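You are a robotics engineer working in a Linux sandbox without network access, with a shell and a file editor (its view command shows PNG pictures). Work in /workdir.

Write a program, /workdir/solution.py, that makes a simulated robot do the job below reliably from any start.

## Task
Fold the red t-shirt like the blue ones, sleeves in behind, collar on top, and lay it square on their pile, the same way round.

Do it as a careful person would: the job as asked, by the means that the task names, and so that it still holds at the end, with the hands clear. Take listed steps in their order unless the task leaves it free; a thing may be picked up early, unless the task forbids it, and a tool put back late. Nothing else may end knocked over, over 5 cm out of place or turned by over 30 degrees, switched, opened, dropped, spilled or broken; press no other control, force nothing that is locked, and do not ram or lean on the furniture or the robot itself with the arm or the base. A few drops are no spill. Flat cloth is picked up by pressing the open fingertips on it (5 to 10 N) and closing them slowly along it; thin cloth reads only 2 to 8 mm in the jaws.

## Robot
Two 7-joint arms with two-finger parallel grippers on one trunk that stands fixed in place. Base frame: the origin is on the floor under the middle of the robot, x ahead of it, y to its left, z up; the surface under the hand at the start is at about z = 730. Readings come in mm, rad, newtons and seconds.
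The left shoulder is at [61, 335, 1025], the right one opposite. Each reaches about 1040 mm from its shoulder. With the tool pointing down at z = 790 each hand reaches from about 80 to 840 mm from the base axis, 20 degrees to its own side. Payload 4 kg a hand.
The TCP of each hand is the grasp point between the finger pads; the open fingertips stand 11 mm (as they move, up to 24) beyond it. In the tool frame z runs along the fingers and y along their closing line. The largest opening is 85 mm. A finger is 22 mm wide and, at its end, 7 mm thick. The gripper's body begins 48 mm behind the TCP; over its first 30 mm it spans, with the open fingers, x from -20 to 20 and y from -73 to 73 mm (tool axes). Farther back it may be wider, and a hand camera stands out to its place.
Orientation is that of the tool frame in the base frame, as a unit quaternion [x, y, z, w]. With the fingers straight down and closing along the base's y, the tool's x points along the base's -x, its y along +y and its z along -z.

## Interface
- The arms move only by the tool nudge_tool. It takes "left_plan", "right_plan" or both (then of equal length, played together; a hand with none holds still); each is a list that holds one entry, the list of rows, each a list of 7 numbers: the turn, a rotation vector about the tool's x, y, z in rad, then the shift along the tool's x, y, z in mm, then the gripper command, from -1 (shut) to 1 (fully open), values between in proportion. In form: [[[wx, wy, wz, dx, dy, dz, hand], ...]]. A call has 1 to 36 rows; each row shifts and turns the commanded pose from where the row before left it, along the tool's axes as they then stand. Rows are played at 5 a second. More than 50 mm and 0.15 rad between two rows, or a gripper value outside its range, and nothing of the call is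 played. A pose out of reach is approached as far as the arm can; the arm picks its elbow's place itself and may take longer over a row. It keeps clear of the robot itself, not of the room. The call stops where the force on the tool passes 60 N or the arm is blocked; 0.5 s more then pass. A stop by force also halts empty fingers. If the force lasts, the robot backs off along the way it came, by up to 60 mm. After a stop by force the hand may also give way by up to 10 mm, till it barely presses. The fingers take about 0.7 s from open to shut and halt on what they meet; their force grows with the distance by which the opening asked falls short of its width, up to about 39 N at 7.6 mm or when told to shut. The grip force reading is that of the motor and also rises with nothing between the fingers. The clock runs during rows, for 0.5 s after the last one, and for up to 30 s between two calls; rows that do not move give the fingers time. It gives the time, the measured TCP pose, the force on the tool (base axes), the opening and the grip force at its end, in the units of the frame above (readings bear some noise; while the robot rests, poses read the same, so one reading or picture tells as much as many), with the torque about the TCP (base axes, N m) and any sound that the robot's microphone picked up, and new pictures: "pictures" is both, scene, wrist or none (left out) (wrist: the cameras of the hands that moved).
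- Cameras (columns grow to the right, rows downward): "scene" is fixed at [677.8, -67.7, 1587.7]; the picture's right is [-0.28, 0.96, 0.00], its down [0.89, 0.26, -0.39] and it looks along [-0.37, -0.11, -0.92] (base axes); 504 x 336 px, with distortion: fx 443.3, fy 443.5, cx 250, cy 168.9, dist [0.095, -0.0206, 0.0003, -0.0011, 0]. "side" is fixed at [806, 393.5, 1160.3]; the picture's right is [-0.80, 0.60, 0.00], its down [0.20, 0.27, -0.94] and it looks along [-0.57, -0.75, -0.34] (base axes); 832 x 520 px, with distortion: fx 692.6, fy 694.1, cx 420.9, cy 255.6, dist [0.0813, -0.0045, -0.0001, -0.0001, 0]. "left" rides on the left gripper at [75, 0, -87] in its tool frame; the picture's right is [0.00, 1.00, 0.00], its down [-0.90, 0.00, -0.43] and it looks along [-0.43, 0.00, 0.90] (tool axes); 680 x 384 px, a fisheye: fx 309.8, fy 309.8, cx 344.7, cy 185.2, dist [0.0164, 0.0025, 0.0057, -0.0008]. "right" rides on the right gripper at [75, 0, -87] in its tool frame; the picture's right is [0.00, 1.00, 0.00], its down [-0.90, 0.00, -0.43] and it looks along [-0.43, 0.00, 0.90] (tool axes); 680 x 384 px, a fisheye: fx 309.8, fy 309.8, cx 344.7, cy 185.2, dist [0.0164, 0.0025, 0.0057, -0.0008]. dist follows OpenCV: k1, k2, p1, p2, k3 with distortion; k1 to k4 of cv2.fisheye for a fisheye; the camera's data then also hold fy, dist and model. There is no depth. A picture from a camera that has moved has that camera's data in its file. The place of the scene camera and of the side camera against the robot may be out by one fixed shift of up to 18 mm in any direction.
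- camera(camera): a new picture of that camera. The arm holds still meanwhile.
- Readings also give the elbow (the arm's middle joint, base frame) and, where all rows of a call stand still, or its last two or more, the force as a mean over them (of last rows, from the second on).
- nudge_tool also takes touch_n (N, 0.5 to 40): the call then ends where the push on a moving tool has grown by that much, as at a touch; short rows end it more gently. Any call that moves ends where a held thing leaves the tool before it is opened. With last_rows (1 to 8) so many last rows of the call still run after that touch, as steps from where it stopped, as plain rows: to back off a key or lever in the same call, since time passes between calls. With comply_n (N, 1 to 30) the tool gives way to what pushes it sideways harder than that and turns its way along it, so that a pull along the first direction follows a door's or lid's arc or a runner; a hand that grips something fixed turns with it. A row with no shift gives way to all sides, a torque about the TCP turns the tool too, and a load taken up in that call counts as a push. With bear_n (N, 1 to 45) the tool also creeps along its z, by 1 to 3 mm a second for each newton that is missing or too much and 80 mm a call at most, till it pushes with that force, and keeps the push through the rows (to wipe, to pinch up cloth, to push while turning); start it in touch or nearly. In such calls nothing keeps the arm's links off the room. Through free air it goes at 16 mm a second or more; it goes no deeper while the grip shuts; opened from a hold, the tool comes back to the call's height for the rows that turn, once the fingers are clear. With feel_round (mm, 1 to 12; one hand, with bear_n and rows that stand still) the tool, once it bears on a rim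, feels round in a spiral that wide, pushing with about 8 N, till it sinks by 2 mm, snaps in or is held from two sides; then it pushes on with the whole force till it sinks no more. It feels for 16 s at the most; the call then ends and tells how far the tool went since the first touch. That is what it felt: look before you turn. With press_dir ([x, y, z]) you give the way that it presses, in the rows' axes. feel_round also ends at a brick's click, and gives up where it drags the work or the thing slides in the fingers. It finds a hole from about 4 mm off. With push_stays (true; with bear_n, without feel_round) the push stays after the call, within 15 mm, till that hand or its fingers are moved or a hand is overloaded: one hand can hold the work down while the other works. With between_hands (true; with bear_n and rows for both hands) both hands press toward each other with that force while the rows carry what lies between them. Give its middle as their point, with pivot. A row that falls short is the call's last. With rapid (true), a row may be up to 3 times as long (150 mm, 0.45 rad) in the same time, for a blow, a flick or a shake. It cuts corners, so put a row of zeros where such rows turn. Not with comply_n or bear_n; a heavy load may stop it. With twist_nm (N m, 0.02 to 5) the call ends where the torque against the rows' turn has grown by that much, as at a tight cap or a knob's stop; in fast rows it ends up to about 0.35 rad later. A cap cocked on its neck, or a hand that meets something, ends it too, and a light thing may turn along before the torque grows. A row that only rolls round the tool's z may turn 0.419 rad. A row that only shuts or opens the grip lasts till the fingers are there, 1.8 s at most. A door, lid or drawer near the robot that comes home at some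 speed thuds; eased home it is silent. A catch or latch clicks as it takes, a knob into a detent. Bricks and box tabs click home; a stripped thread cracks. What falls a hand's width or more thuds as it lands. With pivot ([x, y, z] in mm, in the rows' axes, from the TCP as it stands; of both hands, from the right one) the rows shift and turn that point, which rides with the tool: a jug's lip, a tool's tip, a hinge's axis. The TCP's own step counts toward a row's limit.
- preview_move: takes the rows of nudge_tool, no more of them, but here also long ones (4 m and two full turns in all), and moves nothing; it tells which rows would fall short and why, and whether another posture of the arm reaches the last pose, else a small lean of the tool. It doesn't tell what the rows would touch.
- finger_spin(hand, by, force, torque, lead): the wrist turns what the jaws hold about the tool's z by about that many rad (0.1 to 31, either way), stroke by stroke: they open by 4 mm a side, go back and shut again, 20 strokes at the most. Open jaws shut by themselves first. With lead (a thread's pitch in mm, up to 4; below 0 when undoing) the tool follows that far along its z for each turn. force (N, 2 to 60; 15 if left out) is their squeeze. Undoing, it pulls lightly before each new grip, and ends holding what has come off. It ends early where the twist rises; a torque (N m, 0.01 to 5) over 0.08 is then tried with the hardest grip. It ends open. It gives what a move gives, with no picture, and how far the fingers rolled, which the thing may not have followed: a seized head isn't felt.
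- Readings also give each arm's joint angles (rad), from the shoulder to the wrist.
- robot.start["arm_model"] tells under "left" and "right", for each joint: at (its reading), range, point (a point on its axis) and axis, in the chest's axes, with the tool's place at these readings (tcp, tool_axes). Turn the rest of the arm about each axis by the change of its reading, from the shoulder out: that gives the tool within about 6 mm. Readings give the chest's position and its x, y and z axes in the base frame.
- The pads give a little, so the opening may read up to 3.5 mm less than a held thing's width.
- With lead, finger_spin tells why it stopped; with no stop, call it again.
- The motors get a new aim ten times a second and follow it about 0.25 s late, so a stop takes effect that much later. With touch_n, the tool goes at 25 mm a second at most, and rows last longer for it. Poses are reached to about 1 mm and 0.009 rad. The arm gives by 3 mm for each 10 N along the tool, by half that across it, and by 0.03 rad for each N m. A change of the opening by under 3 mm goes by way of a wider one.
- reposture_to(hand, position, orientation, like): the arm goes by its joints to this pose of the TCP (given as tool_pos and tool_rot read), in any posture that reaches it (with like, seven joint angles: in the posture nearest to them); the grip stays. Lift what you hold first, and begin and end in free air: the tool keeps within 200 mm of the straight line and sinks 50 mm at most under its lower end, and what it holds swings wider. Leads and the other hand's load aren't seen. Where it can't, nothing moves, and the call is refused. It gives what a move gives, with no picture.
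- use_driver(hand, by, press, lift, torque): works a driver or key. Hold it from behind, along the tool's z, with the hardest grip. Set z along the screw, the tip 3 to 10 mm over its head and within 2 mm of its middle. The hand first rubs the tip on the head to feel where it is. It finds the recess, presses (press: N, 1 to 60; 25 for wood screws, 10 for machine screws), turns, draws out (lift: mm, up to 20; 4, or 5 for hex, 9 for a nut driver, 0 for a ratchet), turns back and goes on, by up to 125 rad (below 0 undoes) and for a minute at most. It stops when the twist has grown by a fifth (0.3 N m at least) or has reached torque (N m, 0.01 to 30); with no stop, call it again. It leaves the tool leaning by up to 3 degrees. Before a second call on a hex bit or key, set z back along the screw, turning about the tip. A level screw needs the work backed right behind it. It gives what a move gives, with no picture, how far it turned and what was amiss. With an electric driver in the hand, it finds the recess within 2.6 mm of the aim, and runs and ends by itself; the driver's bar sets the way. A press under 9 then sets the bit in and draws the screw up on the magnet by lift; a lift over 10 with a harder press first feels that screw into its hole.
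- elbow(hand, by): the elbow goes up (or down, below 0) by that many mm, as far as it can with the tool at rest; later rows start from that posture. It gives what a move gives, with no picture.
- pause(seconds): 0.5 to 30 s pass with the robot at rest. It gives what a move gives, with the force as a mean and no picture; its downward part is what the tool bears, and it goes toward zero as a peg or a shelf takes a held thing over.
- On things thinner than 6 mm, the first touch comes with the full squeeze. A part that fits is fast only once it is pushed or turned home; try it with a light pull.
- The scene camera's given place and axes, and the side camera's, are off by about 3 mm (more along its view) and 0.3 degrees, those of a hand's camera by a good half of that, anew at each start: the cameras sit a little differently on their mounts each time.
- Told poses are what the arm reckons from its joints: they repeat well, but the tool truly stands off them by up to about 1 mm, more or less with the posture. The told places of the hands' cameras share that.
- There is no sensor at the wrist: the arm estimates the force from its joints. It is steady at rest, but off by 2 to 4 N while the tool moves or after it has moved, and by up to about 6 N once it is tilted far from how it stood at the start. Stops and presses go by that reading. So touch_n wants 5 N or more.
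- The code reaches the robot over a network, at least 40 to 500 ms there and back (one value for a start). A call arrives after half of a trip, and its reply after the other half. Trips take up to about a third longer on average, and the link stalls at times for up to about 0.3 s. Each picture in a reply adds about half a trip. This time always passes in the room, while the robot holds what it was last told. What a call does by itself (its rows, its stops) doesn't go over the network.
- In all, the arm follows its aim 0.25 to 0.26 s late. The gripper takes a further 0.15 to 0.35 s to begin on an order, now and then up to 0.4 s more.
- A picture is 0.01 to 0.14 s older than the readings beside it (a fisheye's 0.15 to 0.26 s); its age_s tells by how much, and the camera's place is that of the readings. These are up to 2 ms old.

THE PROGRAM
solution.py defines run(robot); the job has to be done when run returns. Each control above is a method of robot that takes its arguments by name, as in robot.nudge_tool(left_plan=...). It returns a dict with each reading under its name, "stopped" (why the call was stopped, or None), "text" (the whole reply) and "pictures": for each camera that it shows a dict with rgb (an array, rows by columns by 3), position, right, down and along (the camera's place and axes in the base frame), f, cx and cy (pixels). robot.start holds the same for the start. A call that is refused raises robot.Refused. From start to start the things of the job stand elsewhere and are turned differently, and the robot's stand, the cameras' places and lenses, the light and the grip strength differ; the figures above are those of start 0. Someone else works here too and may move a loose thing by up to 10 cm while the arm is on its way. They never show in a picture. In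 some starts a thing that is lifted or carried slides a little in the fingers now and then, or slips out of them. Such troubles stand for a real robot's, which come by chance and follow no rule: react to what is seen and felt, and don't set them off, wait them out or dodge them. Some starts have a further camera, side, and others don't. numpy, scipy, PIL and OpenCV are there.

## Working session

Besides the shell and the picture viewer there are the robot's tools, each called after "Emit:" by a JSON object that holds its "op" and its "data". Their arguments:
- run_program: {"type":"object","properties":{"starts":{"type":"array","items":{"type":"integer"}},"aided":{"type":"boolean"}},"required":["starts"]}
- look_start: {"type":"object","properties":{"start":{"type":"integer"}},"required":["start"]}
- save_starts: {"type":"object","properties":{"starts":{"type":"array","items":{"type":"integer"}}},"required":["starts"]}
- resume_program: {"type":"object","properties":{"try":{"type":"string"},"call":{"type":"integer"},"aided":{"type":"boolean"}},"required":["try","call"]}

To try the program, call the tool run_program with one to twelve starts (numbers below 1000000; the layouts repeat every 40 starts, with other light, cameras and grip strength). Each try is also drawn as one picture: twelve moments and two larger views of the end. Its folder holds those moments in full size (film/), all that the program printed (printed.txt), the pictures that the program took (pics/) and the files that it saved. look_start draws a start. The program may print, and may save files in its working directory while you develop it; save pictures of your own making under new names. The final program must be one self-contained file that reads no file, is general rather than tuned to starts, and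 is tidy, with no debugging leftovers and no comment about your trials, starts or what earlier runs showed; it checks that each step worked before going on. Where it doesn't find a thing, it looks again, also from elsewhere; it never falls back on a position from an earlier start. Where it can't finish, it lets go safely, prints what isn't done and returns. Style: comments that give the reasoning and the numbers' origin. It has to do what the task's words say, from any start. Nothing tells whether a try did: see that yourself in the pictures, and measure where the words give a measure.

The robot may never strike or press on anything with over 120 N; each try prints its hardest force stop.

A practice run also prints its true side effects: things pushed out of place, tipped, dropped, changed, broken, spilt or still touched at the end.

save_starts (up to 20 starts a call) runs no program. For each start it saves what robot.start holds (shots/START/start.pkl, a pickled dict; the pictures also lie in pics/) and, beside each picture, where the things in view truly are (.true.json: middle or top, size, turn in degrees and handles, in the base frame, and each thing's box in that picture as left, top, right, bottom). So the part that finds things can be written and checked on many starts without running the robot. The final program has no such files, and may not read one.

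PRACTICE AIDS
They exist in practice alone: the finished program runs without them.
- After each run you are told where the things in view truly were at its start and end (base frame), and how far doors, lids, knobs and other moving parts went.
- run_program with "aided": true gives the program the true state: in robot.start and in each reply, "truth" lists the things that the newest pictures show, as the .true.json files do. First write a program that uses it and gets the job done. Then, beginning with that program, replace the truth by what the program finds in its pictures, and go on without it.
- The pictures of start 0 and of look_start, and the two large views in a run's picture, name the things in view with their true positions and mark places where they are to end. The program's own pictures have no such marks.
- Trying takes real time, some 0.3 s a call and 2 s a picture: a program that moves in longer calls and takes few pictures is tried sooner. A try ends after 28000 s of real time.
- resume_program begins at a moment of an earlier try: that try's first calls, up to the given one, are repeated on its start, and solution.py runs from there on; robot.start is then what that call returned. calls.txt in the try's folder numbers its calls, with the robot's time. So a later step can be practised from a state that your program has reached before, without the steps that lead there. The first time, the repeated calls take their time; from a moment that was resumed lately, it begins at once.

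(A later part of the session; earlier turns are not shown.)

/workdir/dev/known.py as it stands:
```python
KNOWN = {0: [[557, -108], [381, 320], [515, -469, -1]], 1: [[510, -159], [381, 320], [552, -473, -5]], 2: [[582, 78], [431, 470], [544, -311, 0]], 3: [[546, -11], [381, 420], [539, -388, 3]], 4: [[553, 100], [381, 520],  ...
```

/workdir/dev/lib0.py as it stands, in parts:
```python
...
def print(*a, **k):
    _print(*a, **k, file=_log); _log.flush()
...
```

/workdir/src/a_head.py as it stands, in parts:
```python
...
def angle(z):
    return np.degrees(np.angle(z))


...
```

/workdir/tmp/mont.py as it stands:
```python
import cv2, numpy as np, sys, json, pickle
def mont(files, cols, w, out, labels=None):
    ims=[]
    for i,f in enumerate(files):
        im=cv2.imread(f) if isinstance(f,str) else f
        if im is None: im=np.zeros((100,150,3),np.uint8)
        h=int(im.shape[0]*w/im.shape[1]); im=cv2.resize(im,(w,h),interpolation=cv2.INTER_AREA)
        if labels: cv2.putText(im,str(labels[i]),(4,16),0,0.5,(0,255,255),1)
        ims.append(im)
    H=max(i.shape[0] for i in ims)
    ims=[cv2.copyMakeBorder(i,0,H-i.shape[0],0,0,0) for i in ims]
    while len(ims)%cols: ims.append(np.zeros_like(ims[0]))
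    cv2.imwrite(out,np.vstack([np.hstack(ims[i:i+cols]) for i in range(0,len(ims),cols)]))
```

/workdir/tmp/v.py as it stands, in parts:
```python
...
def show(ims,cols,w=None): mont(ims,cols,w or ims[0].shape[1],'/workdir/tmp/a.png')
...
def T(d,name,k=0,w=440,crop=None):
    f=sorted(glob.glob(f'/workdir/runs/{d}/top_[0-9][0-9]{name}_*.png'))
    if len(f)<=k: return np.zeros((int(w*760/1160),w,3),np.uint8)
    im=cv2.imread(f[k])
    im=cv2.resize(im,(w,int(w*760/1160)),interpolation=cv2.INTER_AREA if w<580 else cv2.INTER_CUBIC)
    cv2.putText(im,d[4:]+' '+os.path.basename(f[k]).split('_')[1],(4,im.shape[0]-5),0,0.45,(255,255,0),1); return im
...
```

View /workdir/tmp/a.png

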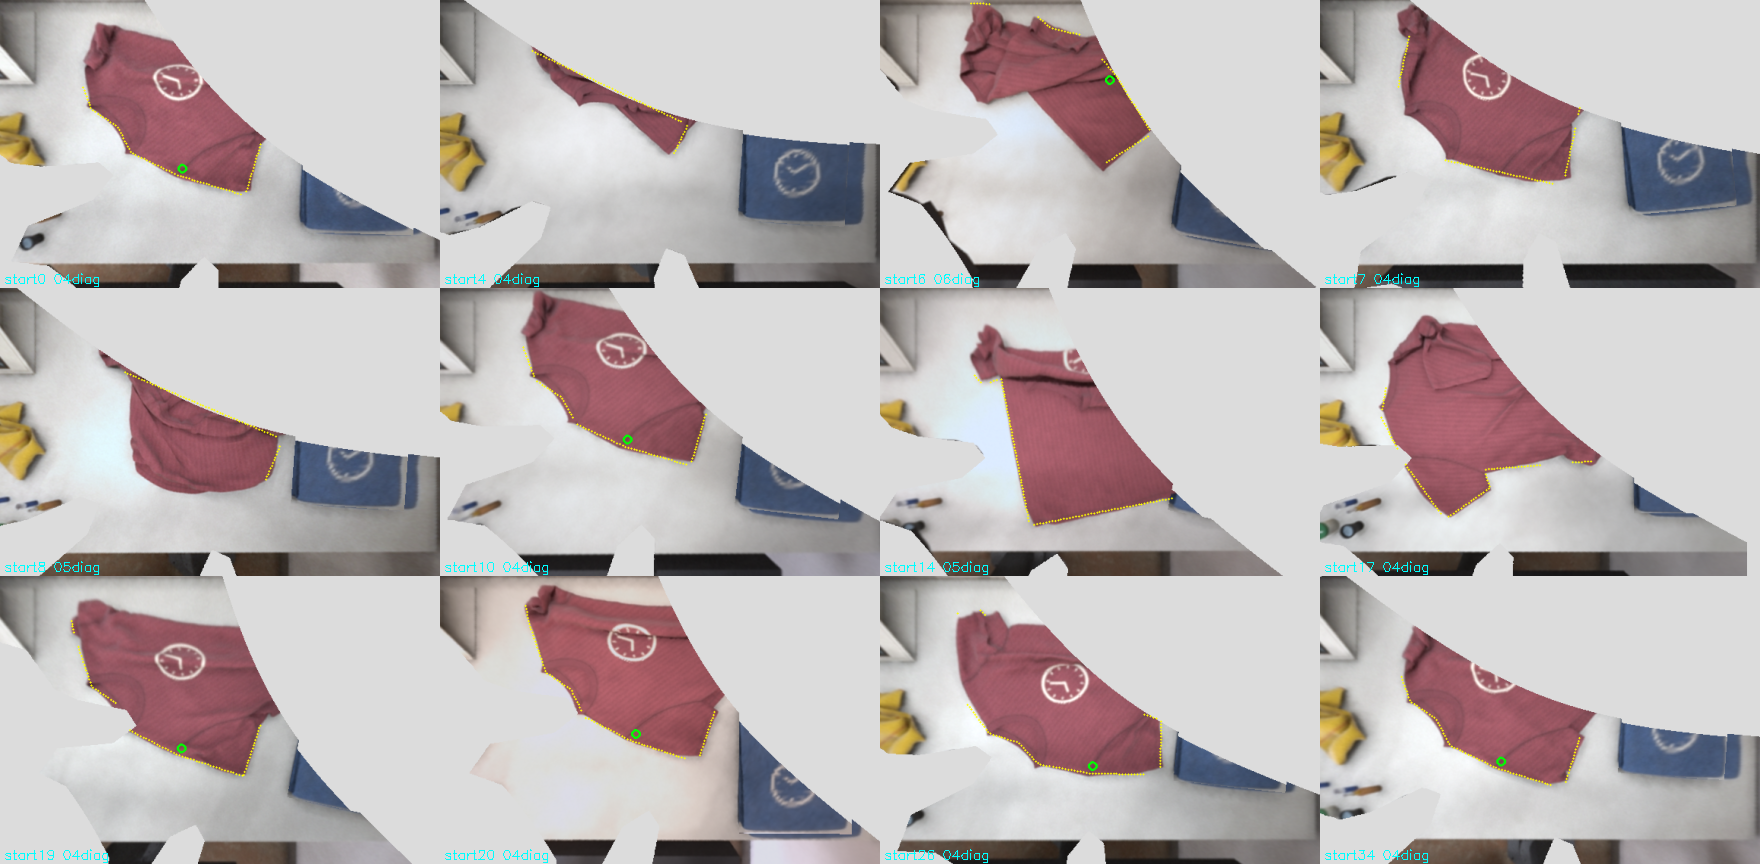

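```bash
cd /workdir && for s in 6 14; do echo "== $s"; grep -v -E "^bench|stops so far" runs/013_start$s/log.txt | cut -c1-150 | sed -n '8,34p'; done; ls runs/013_start17 runs/013_start17/film
```

```text
== 6
     truth [[364, -469, 732], [399, -394, 732], [490, -372, 731], [293, -414, 731], [450, -232, 732]] 0.1 842.0
  #6 nudge t=26.8 real=41 L(634,-49,390) r-34 l20 o85.1 F2 sw25 R(662,-533,397) r-18 l13 o85.1 F3 sw11
     truth [[364, -469, 732], [399, -394, 732], [490, -372, 731], [293, -414, 731], [450, -232, 732]] 0.1 842.0
pile (444.4-710.6j) -9.9 363.2 281.9 print (389.7-704.4j) 1.0 top 30.0
  #7 nudge t=29.9 real=47 L(340,-61,397) r-55 l13 o85.1 F1 sw32 R(328,-523,396) r-35 l13 o85.1 F2 sw20
     truth [[364, -469, 732], [399, -394, 732], [490, -372, 731], [293, -414, 731], [450, -232, 732]] 0.1 842.0
  #8 nudge t=32.9 real=53 L(634,-51,390) r-34 l20 o85.1 F2 sw22 R(662,-535,397) r-18 l13 o85.1 F2 sw11
     truth [[364, -469, 732], [399, -394, 732], [490, -372, 731], [293, -414, 731], [450, -232, 732]] 0.1 842.0
pile (440.5-719.3j) -9.9 367.9 300.4 print (389.7-705.2j) 1.0 top 30.0
SEE box (421.8-353j) -116.6 269.2 225.4 fills 71.4 print (-42+20.6j) 8.3
MATCH score 39 way 165.8 side -1 corner 0.0 shoulder (-71.2+200.2j) front 0.0 {'hem': 0, 'side': 0, 'armpit': 0, 'cuff': 94, 'sleeve': 69, 'shoulder':
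OPEN (364.7-449.6j) 0
  #9 nudge t=37.0 real=75 L(457,249,370) r-12 l0 o85.1 F2 sw12 R(364,-451,15) r-21 l0 o35.5 F4 sw9
  #10 nudge t=41.7 real=217 L(457,249,370) r-12 l0 o85.1 F1 sw12 R(366,-450,10) r-21 l0 o0.4 F10 sw8
SETBACK the right hand holds no cloth
  #11 nudge t=43.4 real=254 L(457,249,370) r-12 l0 o85.1 F2 sw12 R(365,-450,197) r-21 l0 o85.1 F2 sw9
  #12 nudge t=45.7 real=258 L(458,250,500) r-12 l8 o31.4 F1 sw8 R(366,-450,327) r-21 l0 o31.4 F2 sw2
  #13 nudge t=48.4 real=263 L(340,-61,397) r-55 l13 o84.7 F2 sw38 R(328,-522,396) r-35 l13 o85.1 F2 sw21
     truth [[362, -477, 732], [399, -397, 732], [490, -372, 731], [290, -412, 731], [450, -232, 732]] 0.1 841.0
  #14 nudge t=51.5 real=269 L(634,-50,390) r-34 l20 o84.7 F1 sw30 R(662,-536,398) r-19 l13 o85.1 F2 sw12
     truth [[362, -477, 732], [399, -397, 732], [490, -372, 731], [290, -412, 731], [450, -232, 732]] 0.1 841.0
pile (444.5-710.6j) -9.9 362.8 281.8 print (390-704.6j) 1.0 top 30.0
SEE box (423.1-357.8j) -121.0 272.0 226.0 fills 72.2 print (-43.2+14j) 9.0
MATCH score 38 way 165.4 side -1 corner 0.0 shoulder (-71.2+200.2j) front 0.0 {'hem': 0, 'side': 0, 'armpit': 0, 'cuff': 94, 'sleeve': 65, 'shoulder':
OPEN (462.6-460.5j) 0
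  #15 nudge t=55.2 real=300 L(458,249,369) r-12 l0 o84.7 F2 sw19 R(464,-461,16) r-17 l0 o35.5 F8 sw15
  #16 nudge t=58.5 real=396 L(458,249,369) r-12 l0 o84.7 F1 sw19 R(464,-461,10) r-17 l0 o0.0 F6 sw16
== 14
     truth [[540, -500, 732], [543, -418, 732], [618, -362, 731], [454, -477, 731], [527, -249, 732]] 0.1 842.0
  #6 nudge t=25.6 real=41 L(693,-31,379) r-30 l25 o85.2 F1 sw18 R(720,-521,389) r-16 l19 o85.2 F1 sw9
     truth [[540, -500, 732], [543, -418, 732], [618, -362, 731], [454, -477, 731], [527, -249, 732]] 0.1 842.0
pile (561.2-706.5j) -11.4 362.3 279.4 print (509.2-699.6j) 1.0 top 30.0
  #7 nudge t=28.3 real=48 L(433,-58,396) r-47 l13 o85.2 F2 sw27 R(423,-523,399) r-27 l13 o85.2 F3 sw3
     truth [[540, -500, 732], [543, -418, 732], [618, -362, 731], [454, -477, 731], [527, -249, 732]] 0.1 842.0
  #8 nudge t=30.8 real=53 L(694,-28,378) r-30 l25 o85.2 F2 sw16 R(720,-520,389) r-16 l19 o85.2 F1 sw8
     truth [[540, -500, 732], [543, -418, 732], [618, -362, 731], [454, -477, 731], [527, -249, 732]] 0.1 842.0
pile (560.6-717.2j) -11.4 358.4 300.6 print (509.7-699.7j) 1.0 top 30.0
SEE box (545.6-372.4j) -94.4 269.2 220.3 fills 72.0 print (-43.9-64.2j) 2.2
MATCH score 42 way -24.9 side 1 corner 82.1 shoulder None front 0.0 {'hem': 70, 'side': 42, 'armpit': 0, 'cuff': 0, 'sleeve': 0, 'shoulder': 0, 'neck'
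OPEN (531.6-482.8j) 0
  #9 nudge t=34.2 real=76 L(555,250,370) r-10 l0 o85.2 F1 sw11 R(530,-483,16) r-17 l0 o34.8 F1 sw15
  #10 nudge t=37.6 real=175 L(554,250,370) r-10 l0 o85.2 F1 sw11 R(533,-482,10) r-17 l0 o1.9 F8 sw14
  #11 nudge t=40.3 real=264 L(554,251,370) r-10 l0 o85.2 F2 sw10 R(559,-358,362) r-5 l19 o0.0 F4 sw2
     > stopped in row 11 (right hand): the held thing left the tool; the commanded pose is now the measured one
SETBACK a move was stopped: stopped in row 11 (right hand): the held thing left the tool; the commanded pose is now the measured one
  #12 nudge t=42.1 real=288 L(555,250,370) r-10 l0 o85.2 F1 sw11 R(559,-361,358) r-5 l18 o85.2 F2 sw2
  #13 nudge t=43.5 real=289 L(554,250,500) r-9 l12 o32.4 F1 sw8 R(559,-361,488) r-5 l18 o31.9 F1 sw2
  #14 nudge t=46.1 real=295 L(432,-58,397) r-47 l13 o85.2 F2 sw33 R(422,-521,397) r-27 l13 o85.2 F1 sw3
     truth [[604, -415, 791], [539, -420, 731], [619, -362, 731], [450, -478, 731], [525, -250, 732]] 0.1 863.0
  #15 nudge t=48.6 real=301 L(693,-30,378) r-30 l25 o85.2 F1 sw20 R(720,-519,388) r-16 l19 o85.2 F2 sw10
     truth [[604, -415, 791], [539, -420, 731], [619, -362, 731], [450, -478, 731], [525, -250, 732]] 0.1 863.0
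pile (562-716.9j) -11.4 361.2 299.4 print (509.6-699.8j) 1.0 top 30.0
SEE box (541.1-392.8j) -114.6 270.8 207.3 fills 76.1 print (-43.9-78.1j) 2.9
MATCH score 42 way -115.2 side -1 corner 82.1 shoulder None front 0.0 {'hem': 70, 'side': 42, 'armpit': 0, 'cuff': 0, 'sleeve': 0, 'shoulder': 0, 'nec
OPEN (467.9-480.5j) 0
runs/013_start17:
calls.txt
film
film.png
log.txt
pics
printed.txt
solution.py
top_01wide_1120_800.png
top_02see_948_370.png
top_03tail_948_370.png
top_04diag_948_370.png
top_05see_948_370.png
top_06tail_948_370.png
top_07see_948_370.png
top_08see_948_370.png
top_09tail_948_370.png
top_10diag_948_370.png

runs/013_start17/film:
00_0s.png
01_15s.png
02_36s.png
03_51s.png
04_69s.png
05_89s.png
06_102s.png
07_129s.png
08_146s.png
09_162s.png
10_194s.png
11_206s.png
```

```bash
cd /workdir && cat > tmp/s1.py <<'E'
from v import *
ims=[]
for d,p in (('013_start6',(364.7,-449.6)),('013_start14',(531.6,-482.8)),('013_start17',(379.8,-273.5)),('013_start8',(407.8,-33.7))):
    f=sorted(glob.glob(f'/workdir/runs/{d}/top_02see*'))[0]; x1,y1=map(int,f[:-4].split('_')[-2:]); im=cv2.imread(f)
    r,c=int((x1-p[0])/2),int((y1-p[1])/2)
    im=cv2.copyMakeBorder(im,100,100,100,100,0)[r+100-100:r+100+50,c+100-100:c+100+50]
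    im=cv2.resize(im,None,fx=3,fy=3,interpolation=cv2.INTER_CUBIC); cv2.circle(im,(300,300),4,(255,0,0),-1); ims.append(im)
ims+= [cv2.resize(cv2.imread(f'/workdir/runs/013_start17/film/{n}.png'),(900,450)) for n in ('07_129s','08_146s')]
cv2.imwrite('a.png',np.vstack([np.hstack(ims[:4]),np.hstack(ims[4:])]))
E
cd tmp && python3 s1.py; cat ../runs/013_start17/printed.txt | cut -c1-200; python3 -c "
import cv2; print(cv2.imread('/workdir/runs/013_start17/film/07_129s.png').shape)"
```

```text
Trying again, since a move was stopped: stopped in row 17 (left hand): the force on the tool passed its limit at 60 N (the readings are from after the stop); the commanded pose is now the measured one
While putting the shirt down, a move was stopped: stopped in row 11 (right hand): the force on the tool passed its limit at 60 N (the readings are from after the stop); the commanded pose is now the m
Trying again, since a move was stopped: stopped in row 14 (right hand): the force on the tool passed its limit at 60 N (the readings are from after the stop); the commanded pose is now the measured on
The red shirt does not lie folded on the pile: it did not come right in the steps allowed.
(400, 640, 3)
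```

View /workdir/tmp/a.png

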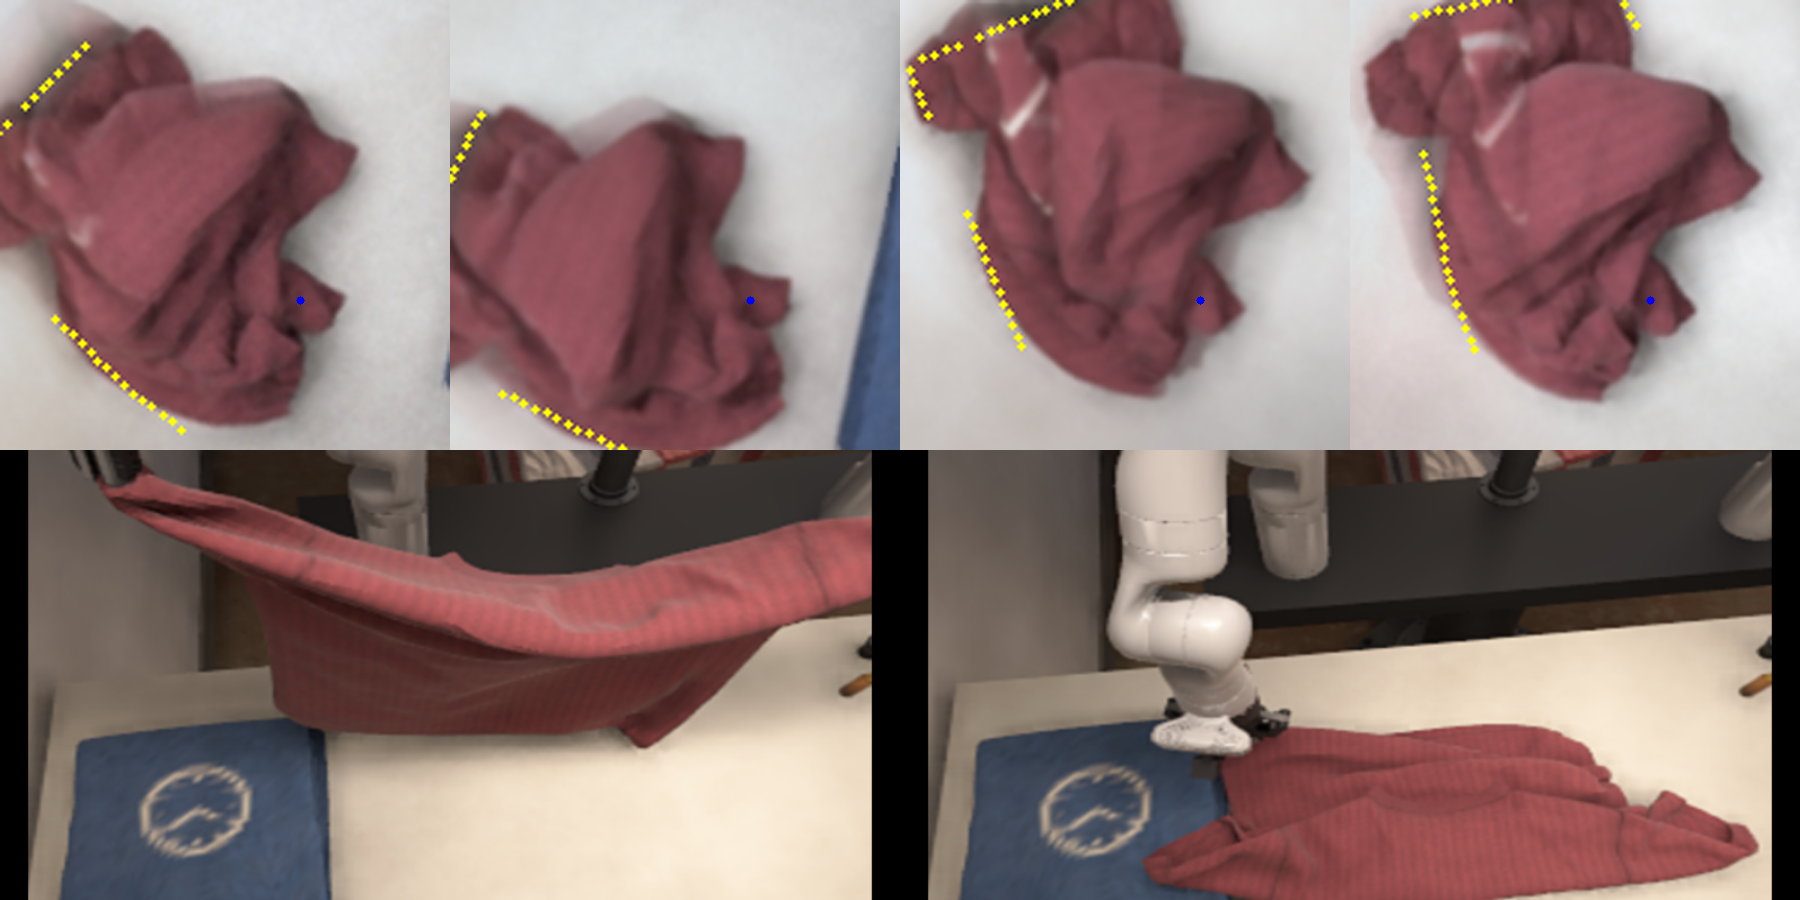

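```bash
cd /workdir && for s in 0 10 19 20 26 34; do echo "== $s"; grep -v -E "^pile|stops so far" runs/013_start$s/log.txt | grep -E -B9 -A1 -m2 "^MATCH" | tail -11 | grep -E "^bench|^MATCH|truth|nudge" | cut -c1-200 | sed -n '1p;2p;5p;7p;8p;9p'; done; python3 - <<'E'
exec(open('/workdir/dev/known.py').read())
import numpy as np
for i in range(40):
    r,k,p=KNOWN[i]; xe=k[0]-135
    w=np.exp(1j*np.radians(p[2])); c=complex(p[0],p[1])+w*np.array([186+143j,-186+143j])
    print(i,'xe',round(xe),'ky',round(k[1]),'farleft',round(c[0].real-xe),round(c[0].imag-k[1]),'nearleft',round(c[1].real-xe),round(c[1].imag-k[1]),'yaw',round(p[2]),end=' | ' if i%2==0 else '\n')
E
```

```text
== 0
  #21 nudge t=82.6 real=1163 L(847,197,623) r-10 l60 o2.4 F7 sw7 R(847,-352,631) r-1 l60 o4.3 F6 sw6
  #22 nudge t=88.8 real=1250 L(355,121,31) r-35 l0 o2.0 F1 sw29 R(355,-363,56) r-6 l0 o4.1 F3 sw7
     truth [[345, -396, 771], [741, -357, 736], [850, 80, 744], [372, 80, 731], [504, 231, 736]] 0.7 802.0
     truth [[345, -396, 771], [741, -357, 736], [850, 80, 744], [372, 80, 731], [504, 231, 736]] 0.7 802.0
bench near 246.0 back 946.0 right -688.0 left 310.5
MATCH score 144 way 85.5 side -1 corner 25.0 shoulder (-71.2+200.2j) front 99.3 {'hem': 70, 'side': 68, 'armpit': 100, 'cuff': 94, 'sleeve': 100, 'shoulder': 100, 'neck': 90}
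== 10
  #21 nudge t=80.4 real=1100 L(800,147,622) r-14 l56 o2.8 F7 sw10 R(800,-400,631) r-5 l54 o4.3 F9 sw5
  #22 nudge t=86.7 real=1194 L(310,73,29) r-46 l0 o2.8 F1 sw37 R(308,-411,70) r-17 l0 o4.3 F2 sw3
     truth [[294, -422, 756], [703, -421, 741], [809, 28, 743], [364, 33, 731], [472, 192, 742]] 0.7 804.0
     truth [[294, -422, 756], [703, -421, 741], [809, 28, 743], [364, 33, 731], [472, 192, 742]] 0.7 804.0
bench near 196.0 back 898.0 right -734.0 left 261.7
MATCH score 107 way 81.8 side -1 corner 0.0 shoulder (-71.2+200.2j) front 97.2 {'hem': 0, 'side': 48, 'armpit': 100, 'cuff': 100, 'sleeve': 100, 'shoulder': 88, 'neck': 70}
== 19
  #21 nudge t=86.8 real=996 L(847,-102,621) r-29 l76 o2.9 F3 sw13 R(847,-659,630) r-23 l68 o1.5 F3 sw9
  #22 nudge t=93.2 real=1088 L(357,-180,30) r-60 l0 o2.9 F1 sw39 R(353,-659,62) r-47 l0 o1.5 F2 sw40
     truth [[347, -676, 780], [742, -643, 732], [871, -114, 738], [395, -190, 731], [505, -30, 732]] 0.7 797.0
     truth [[347, -676, 780], [742, -643, 732], [871, -114, 738], [395, -190, 731], [505, -30, 732]] 0.7 797.0
bench near 246.0 back 946.0 right -988.0 left 12.0
MATCH score 144 way 90.1 side -1 corner 78.6 shoulder (-71.2+200.2j) front 98.0 {'hem': 90, 'side': 92, 'armpit': 83, 'cuff': 94, 'sleeve': 100, 'shoulder': 100, 'neck': 90}
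== 20
  #21 nudge t=89.6 real=1024 L(799,46,624) r-22 l60 o2.5 F1 sw13 R(798,-511,630) r-13 l56 o2.5 F3 sw11
  #22 nudge t=96.1 real=1116 L(306,-33,31) r-56 l0 o2.1 F3 sw48 R(303,-510,63) r-36 l0 o2.5 F0 sw32
     truth [[296, -521, 774], [707, -513, 732], [826, 10, 740], [316, -43, 737], [470, 112, 732]] 0.8 794.0
     truth [[296, -521, 774], [707, -513, 732], [826, 10, 740], [316, -43, 737], [470, 112, 732]] 0.8 794.0
bench near 196.0 back 896.0 right -836.0 left 159.4
MATCH score 175 way 89.6 side -1 corner 100.0 shoulder (-71.2+200.2j) front 100.0 {'hem': 100, 'side': 100, 'armpit': 100, 'cuff': 94, 'sleeve': 100, 'shoulder': 100, 'neck': 90}
== 26
  #21 nudge t=92.1 real=1150 L(847,242,627) r-7 l60 o3.5 F10 sw5 R(848,-298,630) r3 l60 o7.7 F9 sw14
  #22 nudge t=98.7 real=1237 L(356,174,31) r-28 l0 o3.1 F3 sw21 R(354,-310,31) r4 l0 o6.6 F1 sw21
     truth [[348, -352, 732], [723, -263, 732], [840, 119, 741], [387, 117, 731], [491, 263, 732]] 0.7 805.0
     truth [[348, -352, 732], [723, -263, 732], [840, 119, 741], [387, 117, 731], [491, 263, 732]] 0.7 805.0
bench near 244.0 back 946.0 right -636.0 left 363.2
MATCH score 116 way 83.2 side -1 corner 0.0 shoulder (-71.2+200.2j) front 100.0 {'hem': 3, 'side': 62, 'armpit': 100, 'cuff': 100, 'sleeve': 100, 'shoulder': 100, 'neck': 90}
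== 34
  #22 nudge t=92.5 real=1223 L(451,318,32) r-1 l0 o2.0 F2 sw4 R(452,-160,32) r24 l0 o2.0 F1 sw109
  #23 nudge t=95.0 real=1253 L(452,318,162) r-2 l0 o32.0 F1 sw3 R(453,-161,162) r24 l0 o32.0 F1 sw102
  #26 nudge t=103.2 real=1266 L(742,329,384) r-1 l22 o85.3 F1 sw1 R(746,-151,385) r15 l22 o85.3 F2 sw1
bench near 342.0 back 1044.0 right -486.0 left 512.0
MATCH score 164 way 95.1 side -1 corner 64.3 shoulder (-71.2+200.2j) front 100.0 {'hem': 73, 'side': 96, 'armpit': 100, 'cuff': 44, 'sleeve': 86, 'shoulder': 100, 'neck': 100}
0 xe 246 ky 320 farleft 457 -649 nearleft 86 -643 yaw -1 | 1 xe 246 ky 320 farleft 504 -667 nearleft 133 -634 yaw -5
2 xe 296 ky 470 farleft 434 -638 nearleft 62 -638 yaw 0 | 3 xe 246 ky 420 farleft 471 -655 nearleft 100 -675 yaw 3
4 xe 246 ky 520 farleft 487 -650 nearleft 115 -637 yaw -2 | 5 xe 246 ky 520 farleft 486 -670 nearleft 114 -683 yaw 2
6 xe 196 ky 70 farleft 451 -670 nearleft 84 -612 yaw -9 | 7 xe 196 ky 470 farleft 496 -622 nearleft 127 -668 yaw 7
8 xe 296 ky 470 farleft 499 -640 nearleft 128 -620 yaw -3 | 9 xe 246 ky 370 farleft 409 -630 nearleft 38 -636 yaw 1
10 xe 196 ky 270 farleft 483 -660 nearleft 112 -627 yaw -5 | 11 xe 246 ky 520 farleft 415 -636 nearleft 45 -675 yaw 6
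12 xe 246 ky 520 farleft 426 -651 nearleft 55 -631 yaw -3 | 13 xe 196 ky 370 farleft 487 -657 nearleft 116 -637 yaw -3
14 xe 296 ky 70 farleft 473 -671 nearleft 107 -607 yaw -10 | 15 xe 196 ky 470 farleft 428 -631 nearleft 56 -631 yaw 0
16 xe 246 ky 520 farleft 514 -667 nearleft 144 -628 yaw -6 | 17 xe 246 ky 220 farleft 468 -668 nearleft 97 -674 yaw 1
18 xe 196 ky 470 farleft 403 -675 nearleft 32 -681 yaw 1 | 19 xe 246 ky 20 farleft 417 -677 nearleft 46 -657 yaw -3
20 xe 196 ky 170 farleft 388 -631 nearleft 17 -637 yaw 1 | 21 xe 246 ky 420 farleft 435 -637 nearleft 63 -663 yaw 4
22 xe 296 ky 470 farleft 452 -653 nearleft 80 -679 yaw 4 | 23 xe 196 ky 470 farleft 406 -630 nearleft 38 -681 yaw 8
24 xe 246 ky 370 farleft 432 -649 nearleft 62 -610 yaw -6 | 25 xe 196 ky 420 farleft 401 -658 nearleft 30 -652 yaw -1
26 xe 246 ky 370 farleft 522 -656 nearleft 151 -623 yaw -5 | 27 xe 196 ky 370 farleft 468 -652 nearleft 98 -613 yaw -6
28 xe 196 ky 320 farleft 422 -659 nearleft 51 -665 yaw 1 | 29 xe 296 ky 470 farleft 406 -669 nearleft 35 -675 yaw 1
30 xe 196 ky 320 farleft 454 -645 nearleft 82 -632 yaw -2 | 31 xe 246 ky 320 farleft 439 -662 nearleft 68 -629 yaw -5
32 xe 246 ky 420 farleft 451 -660 nearleft 80 -627 yaw -5 | 33 xe 246 ky 470 farleft 479 -642 nearleft 107 -629 yaw -2
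34 xe 346 ky 520 farleft 544 -654 nearleft 173 -634 yaw -3 | 35 xe 296 ky 470 farleft 408 -635 nearleft 38 -674 yaw 6
36 xe 196 ky 420 farleft 460 -631 nearleft 91 -677 yaw 7 | 37 xe 296 ky 470 farleft 519 -663 nearleft 151 -612 yaw -8
38 xe 196 ky 320 farleft 466 -609 nearleft 94 -622 yaw 2 | 39 xe 246 ky 270 farleft 411 -638 nearleft 41 -677 yaw 6
```

```bash
cd /workdir && for s in 0 10 26 20; do ls runs/013_start$s/film | tr '\n' ' '; echo; done; cat > tmp/s1.py <<'E'
from v import *
show([T(f'013_start{s}','see',1,870) for s in (0,10,26,20)],2)
E
cd tmp && python3 s1.py
```

```text
00_0s.png 01_16s.png 02_36s.png 03_52s.png 04_75s.png 05_89s.png 06_116s.png 07_134s.png 08_164s.png 09_184s.png 10_224s.png 11_237s.png 
00_0s.png 01_15s.png 02_35s.png 03_51s.png 04_65s.png 05_87s.png 06_102s.png 07_128s.png 08_144s.png 09_167s.png 10_199s.png 11_216s.png 
00_0s.png 01_22s.png 02_36s.png 03_59s.png 04_80s.png 05_99s.png 06_117s.png 07_140s.png 08_172s.png 09_206s.png 10_233s.png 11_272s.png 
00_0s.png 01_20s.png 02_35s.png 03_56s.png 04_78s.png 05_96s.png 06_110s.png 07_136s.png 08_162s.png 09_196s.png 10_218s.png 11_251s.png 
```

View /workdir/tmp/a.png

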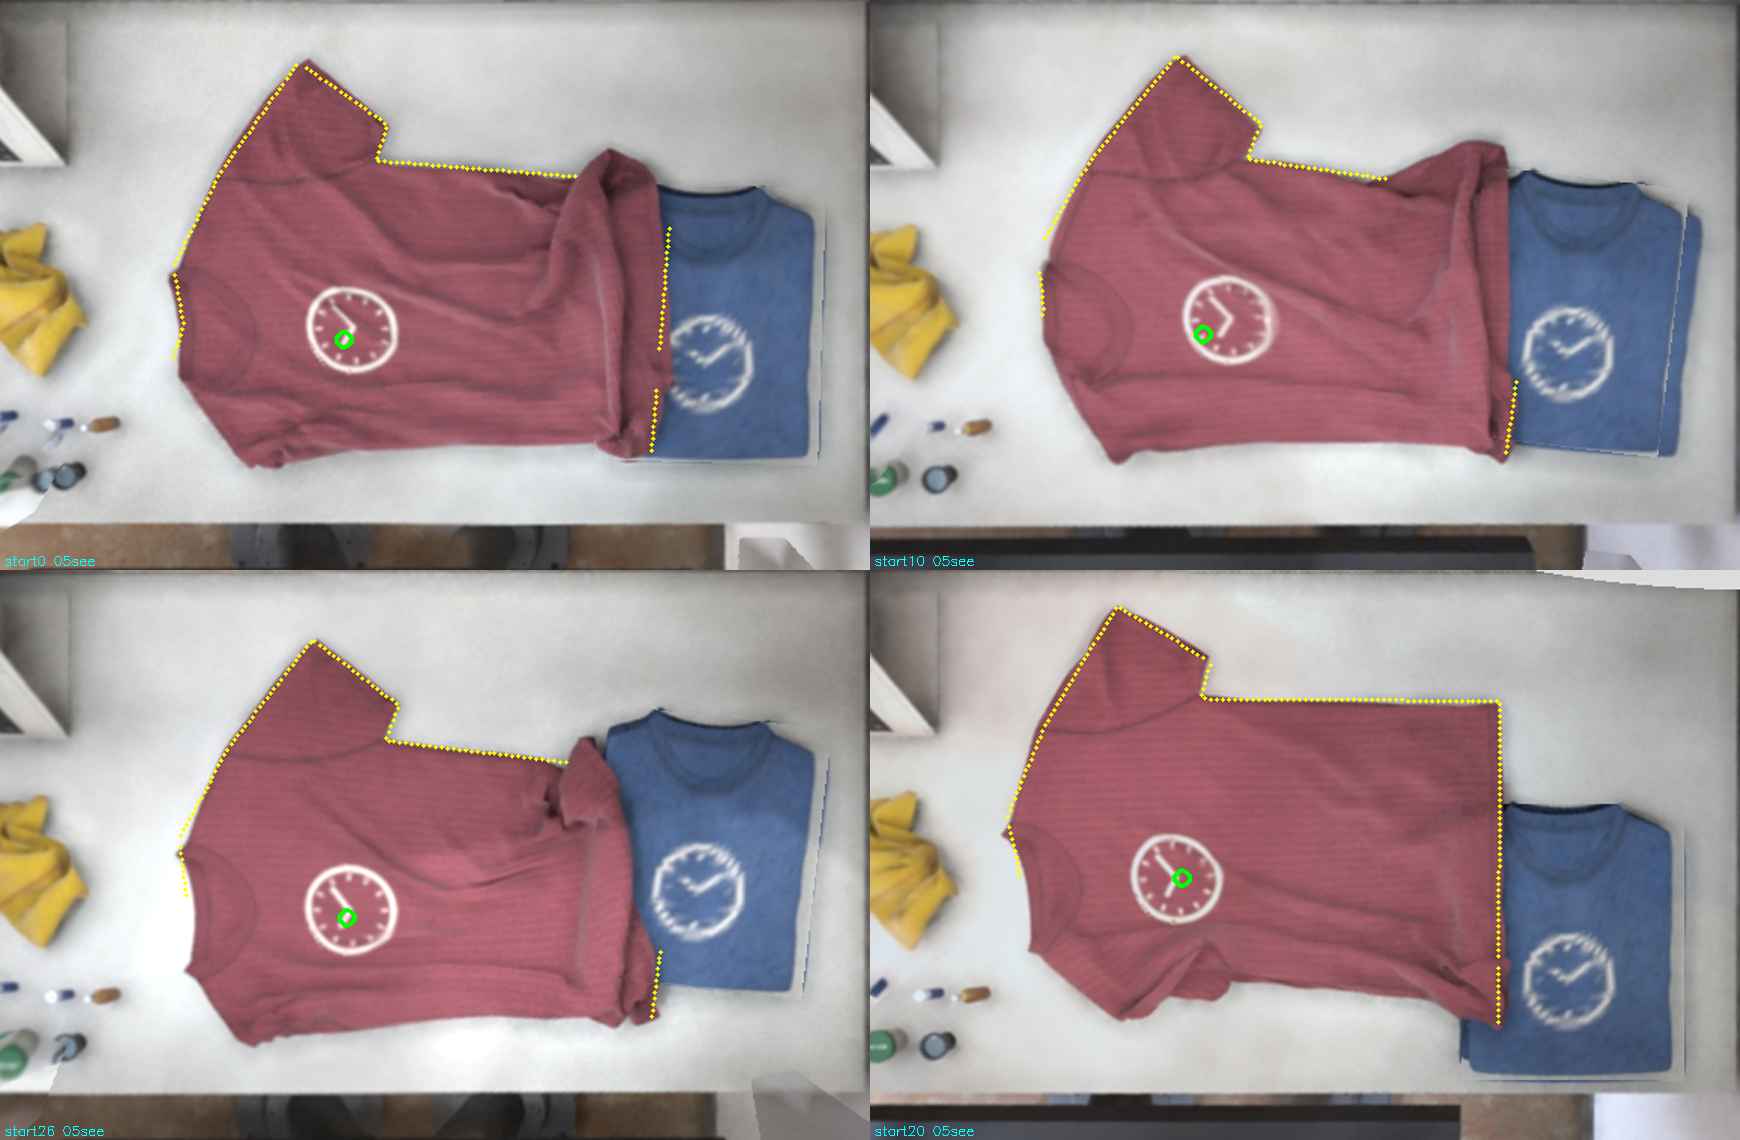

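```bash
cd /workdir && cat > tmp/s2.py <<'E'
import re,glob,numpy as np,ast
for d in sorted(glob.glob('/workdir/runs/013_*')):
    L=open(d+'/log.txt').read().split('\n')
    i=next(k for k,l in enumerate(L) if l.startswith('OPEN'))
    t=[l for l in L[:i] if 'truth' in l][-1]; c=np.array(ast.literal_eval(t[t.index('[['):t.index(']]')+2]))
    h0=complex(*c[0,:2]); neck=complex(*c[4,:2])
    at=complex(L[i].split()[1]); n=[l for l in L[i:] if l.startswith('  #')][:4]
    m=[re.search(r'R\((-?\d+),(-?\d+),(-?\d+)\) r(-?\d+) l(\d+) o([\d.]+) F(\d+)',x).groups() for x in n]
    hd=np.degrees(np.angle(neck-h0))
    print(d[-7:],'heapdir %.0f'%hd,'pinch-h0',np.round((at-h0)/((neck-h0)/abs(neck-h0))),'roll-heapdir %.0f'%((float(m[1][3])-hd+90)%180-90),'lean',m[1][4],'h',m[0][2],m[1][2],'F',m[0][6],m[1][6],'open',m[1][5],m[2][5],m[3][5])
E
python3 tmp/s2.py
```

```text
_start0 heapdir 80 pinch-h0 (16+10j) roll-heapdir -65 lean 0 h 15 9 F 3 9 open 6.9 4.3 4.1
start10 heapdir 73 pinch-h0 (21+10j) roll-heapdir -68 lean 0 h 16 10 F 1 9 open 7.1 4.8 4.3
start14 heapdir 93 pinch-h0 (18+7j) roll-heapdir 70 lean 0 h 16 10 F 1 8 open 1.9 0.0 85.2
start17 heapdir 49 pinch-h0 (17+9j) roll-heapdir -38 lean 0 h 15 8 F 4 8 open 7.3 6.8 6.4
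start19 heapdir 62 pinch-h0 (14+9j) roll-heapdir 89 lean 1 h 16 9 F 2 9 open 2.0 1.5 1.5
start20 heapdir 83 pinch-h0 (15+9j) roll-heapdir 87 lean 0 h 16 9 F 1 8 open 2.9 2.5 2.5
start26 heapdir 75 pinch-h0 (19+10j) roll-heapdir -55 lean 0 h 15 7 F 2 8 open 8.0 7.3 6.6
start34 heapdir 87 pinch-h0 (17+10j) roll-heapdir -54 lean 0 h 16 7 F 1 8 open 7.5 6.8 6.5
_start4 heapdir 79 pinch-h0 (21+13j) roll-heapdir -42 lean 0 h 16 7 F 1 9 open 8.7 8.0 7.2
_start6 heapdir 70 pinch-h0 (18+6j) roll-heapdir 89 lean 0 h 15 10 F 4 10 open 0.4 85.1 31.4
_start7 heapdir 50 pinch-h0 (16+10j) roll-heapdir -6 lean 1 h 15 7 F 2 8 open 8.4 7.1 6.3
_start8 heapdir 49 pinch-h0 (21+11j) roll-heapdir -8 lean 1 h 14 7 F 1 10 open 8.1 8.1 8.1
```

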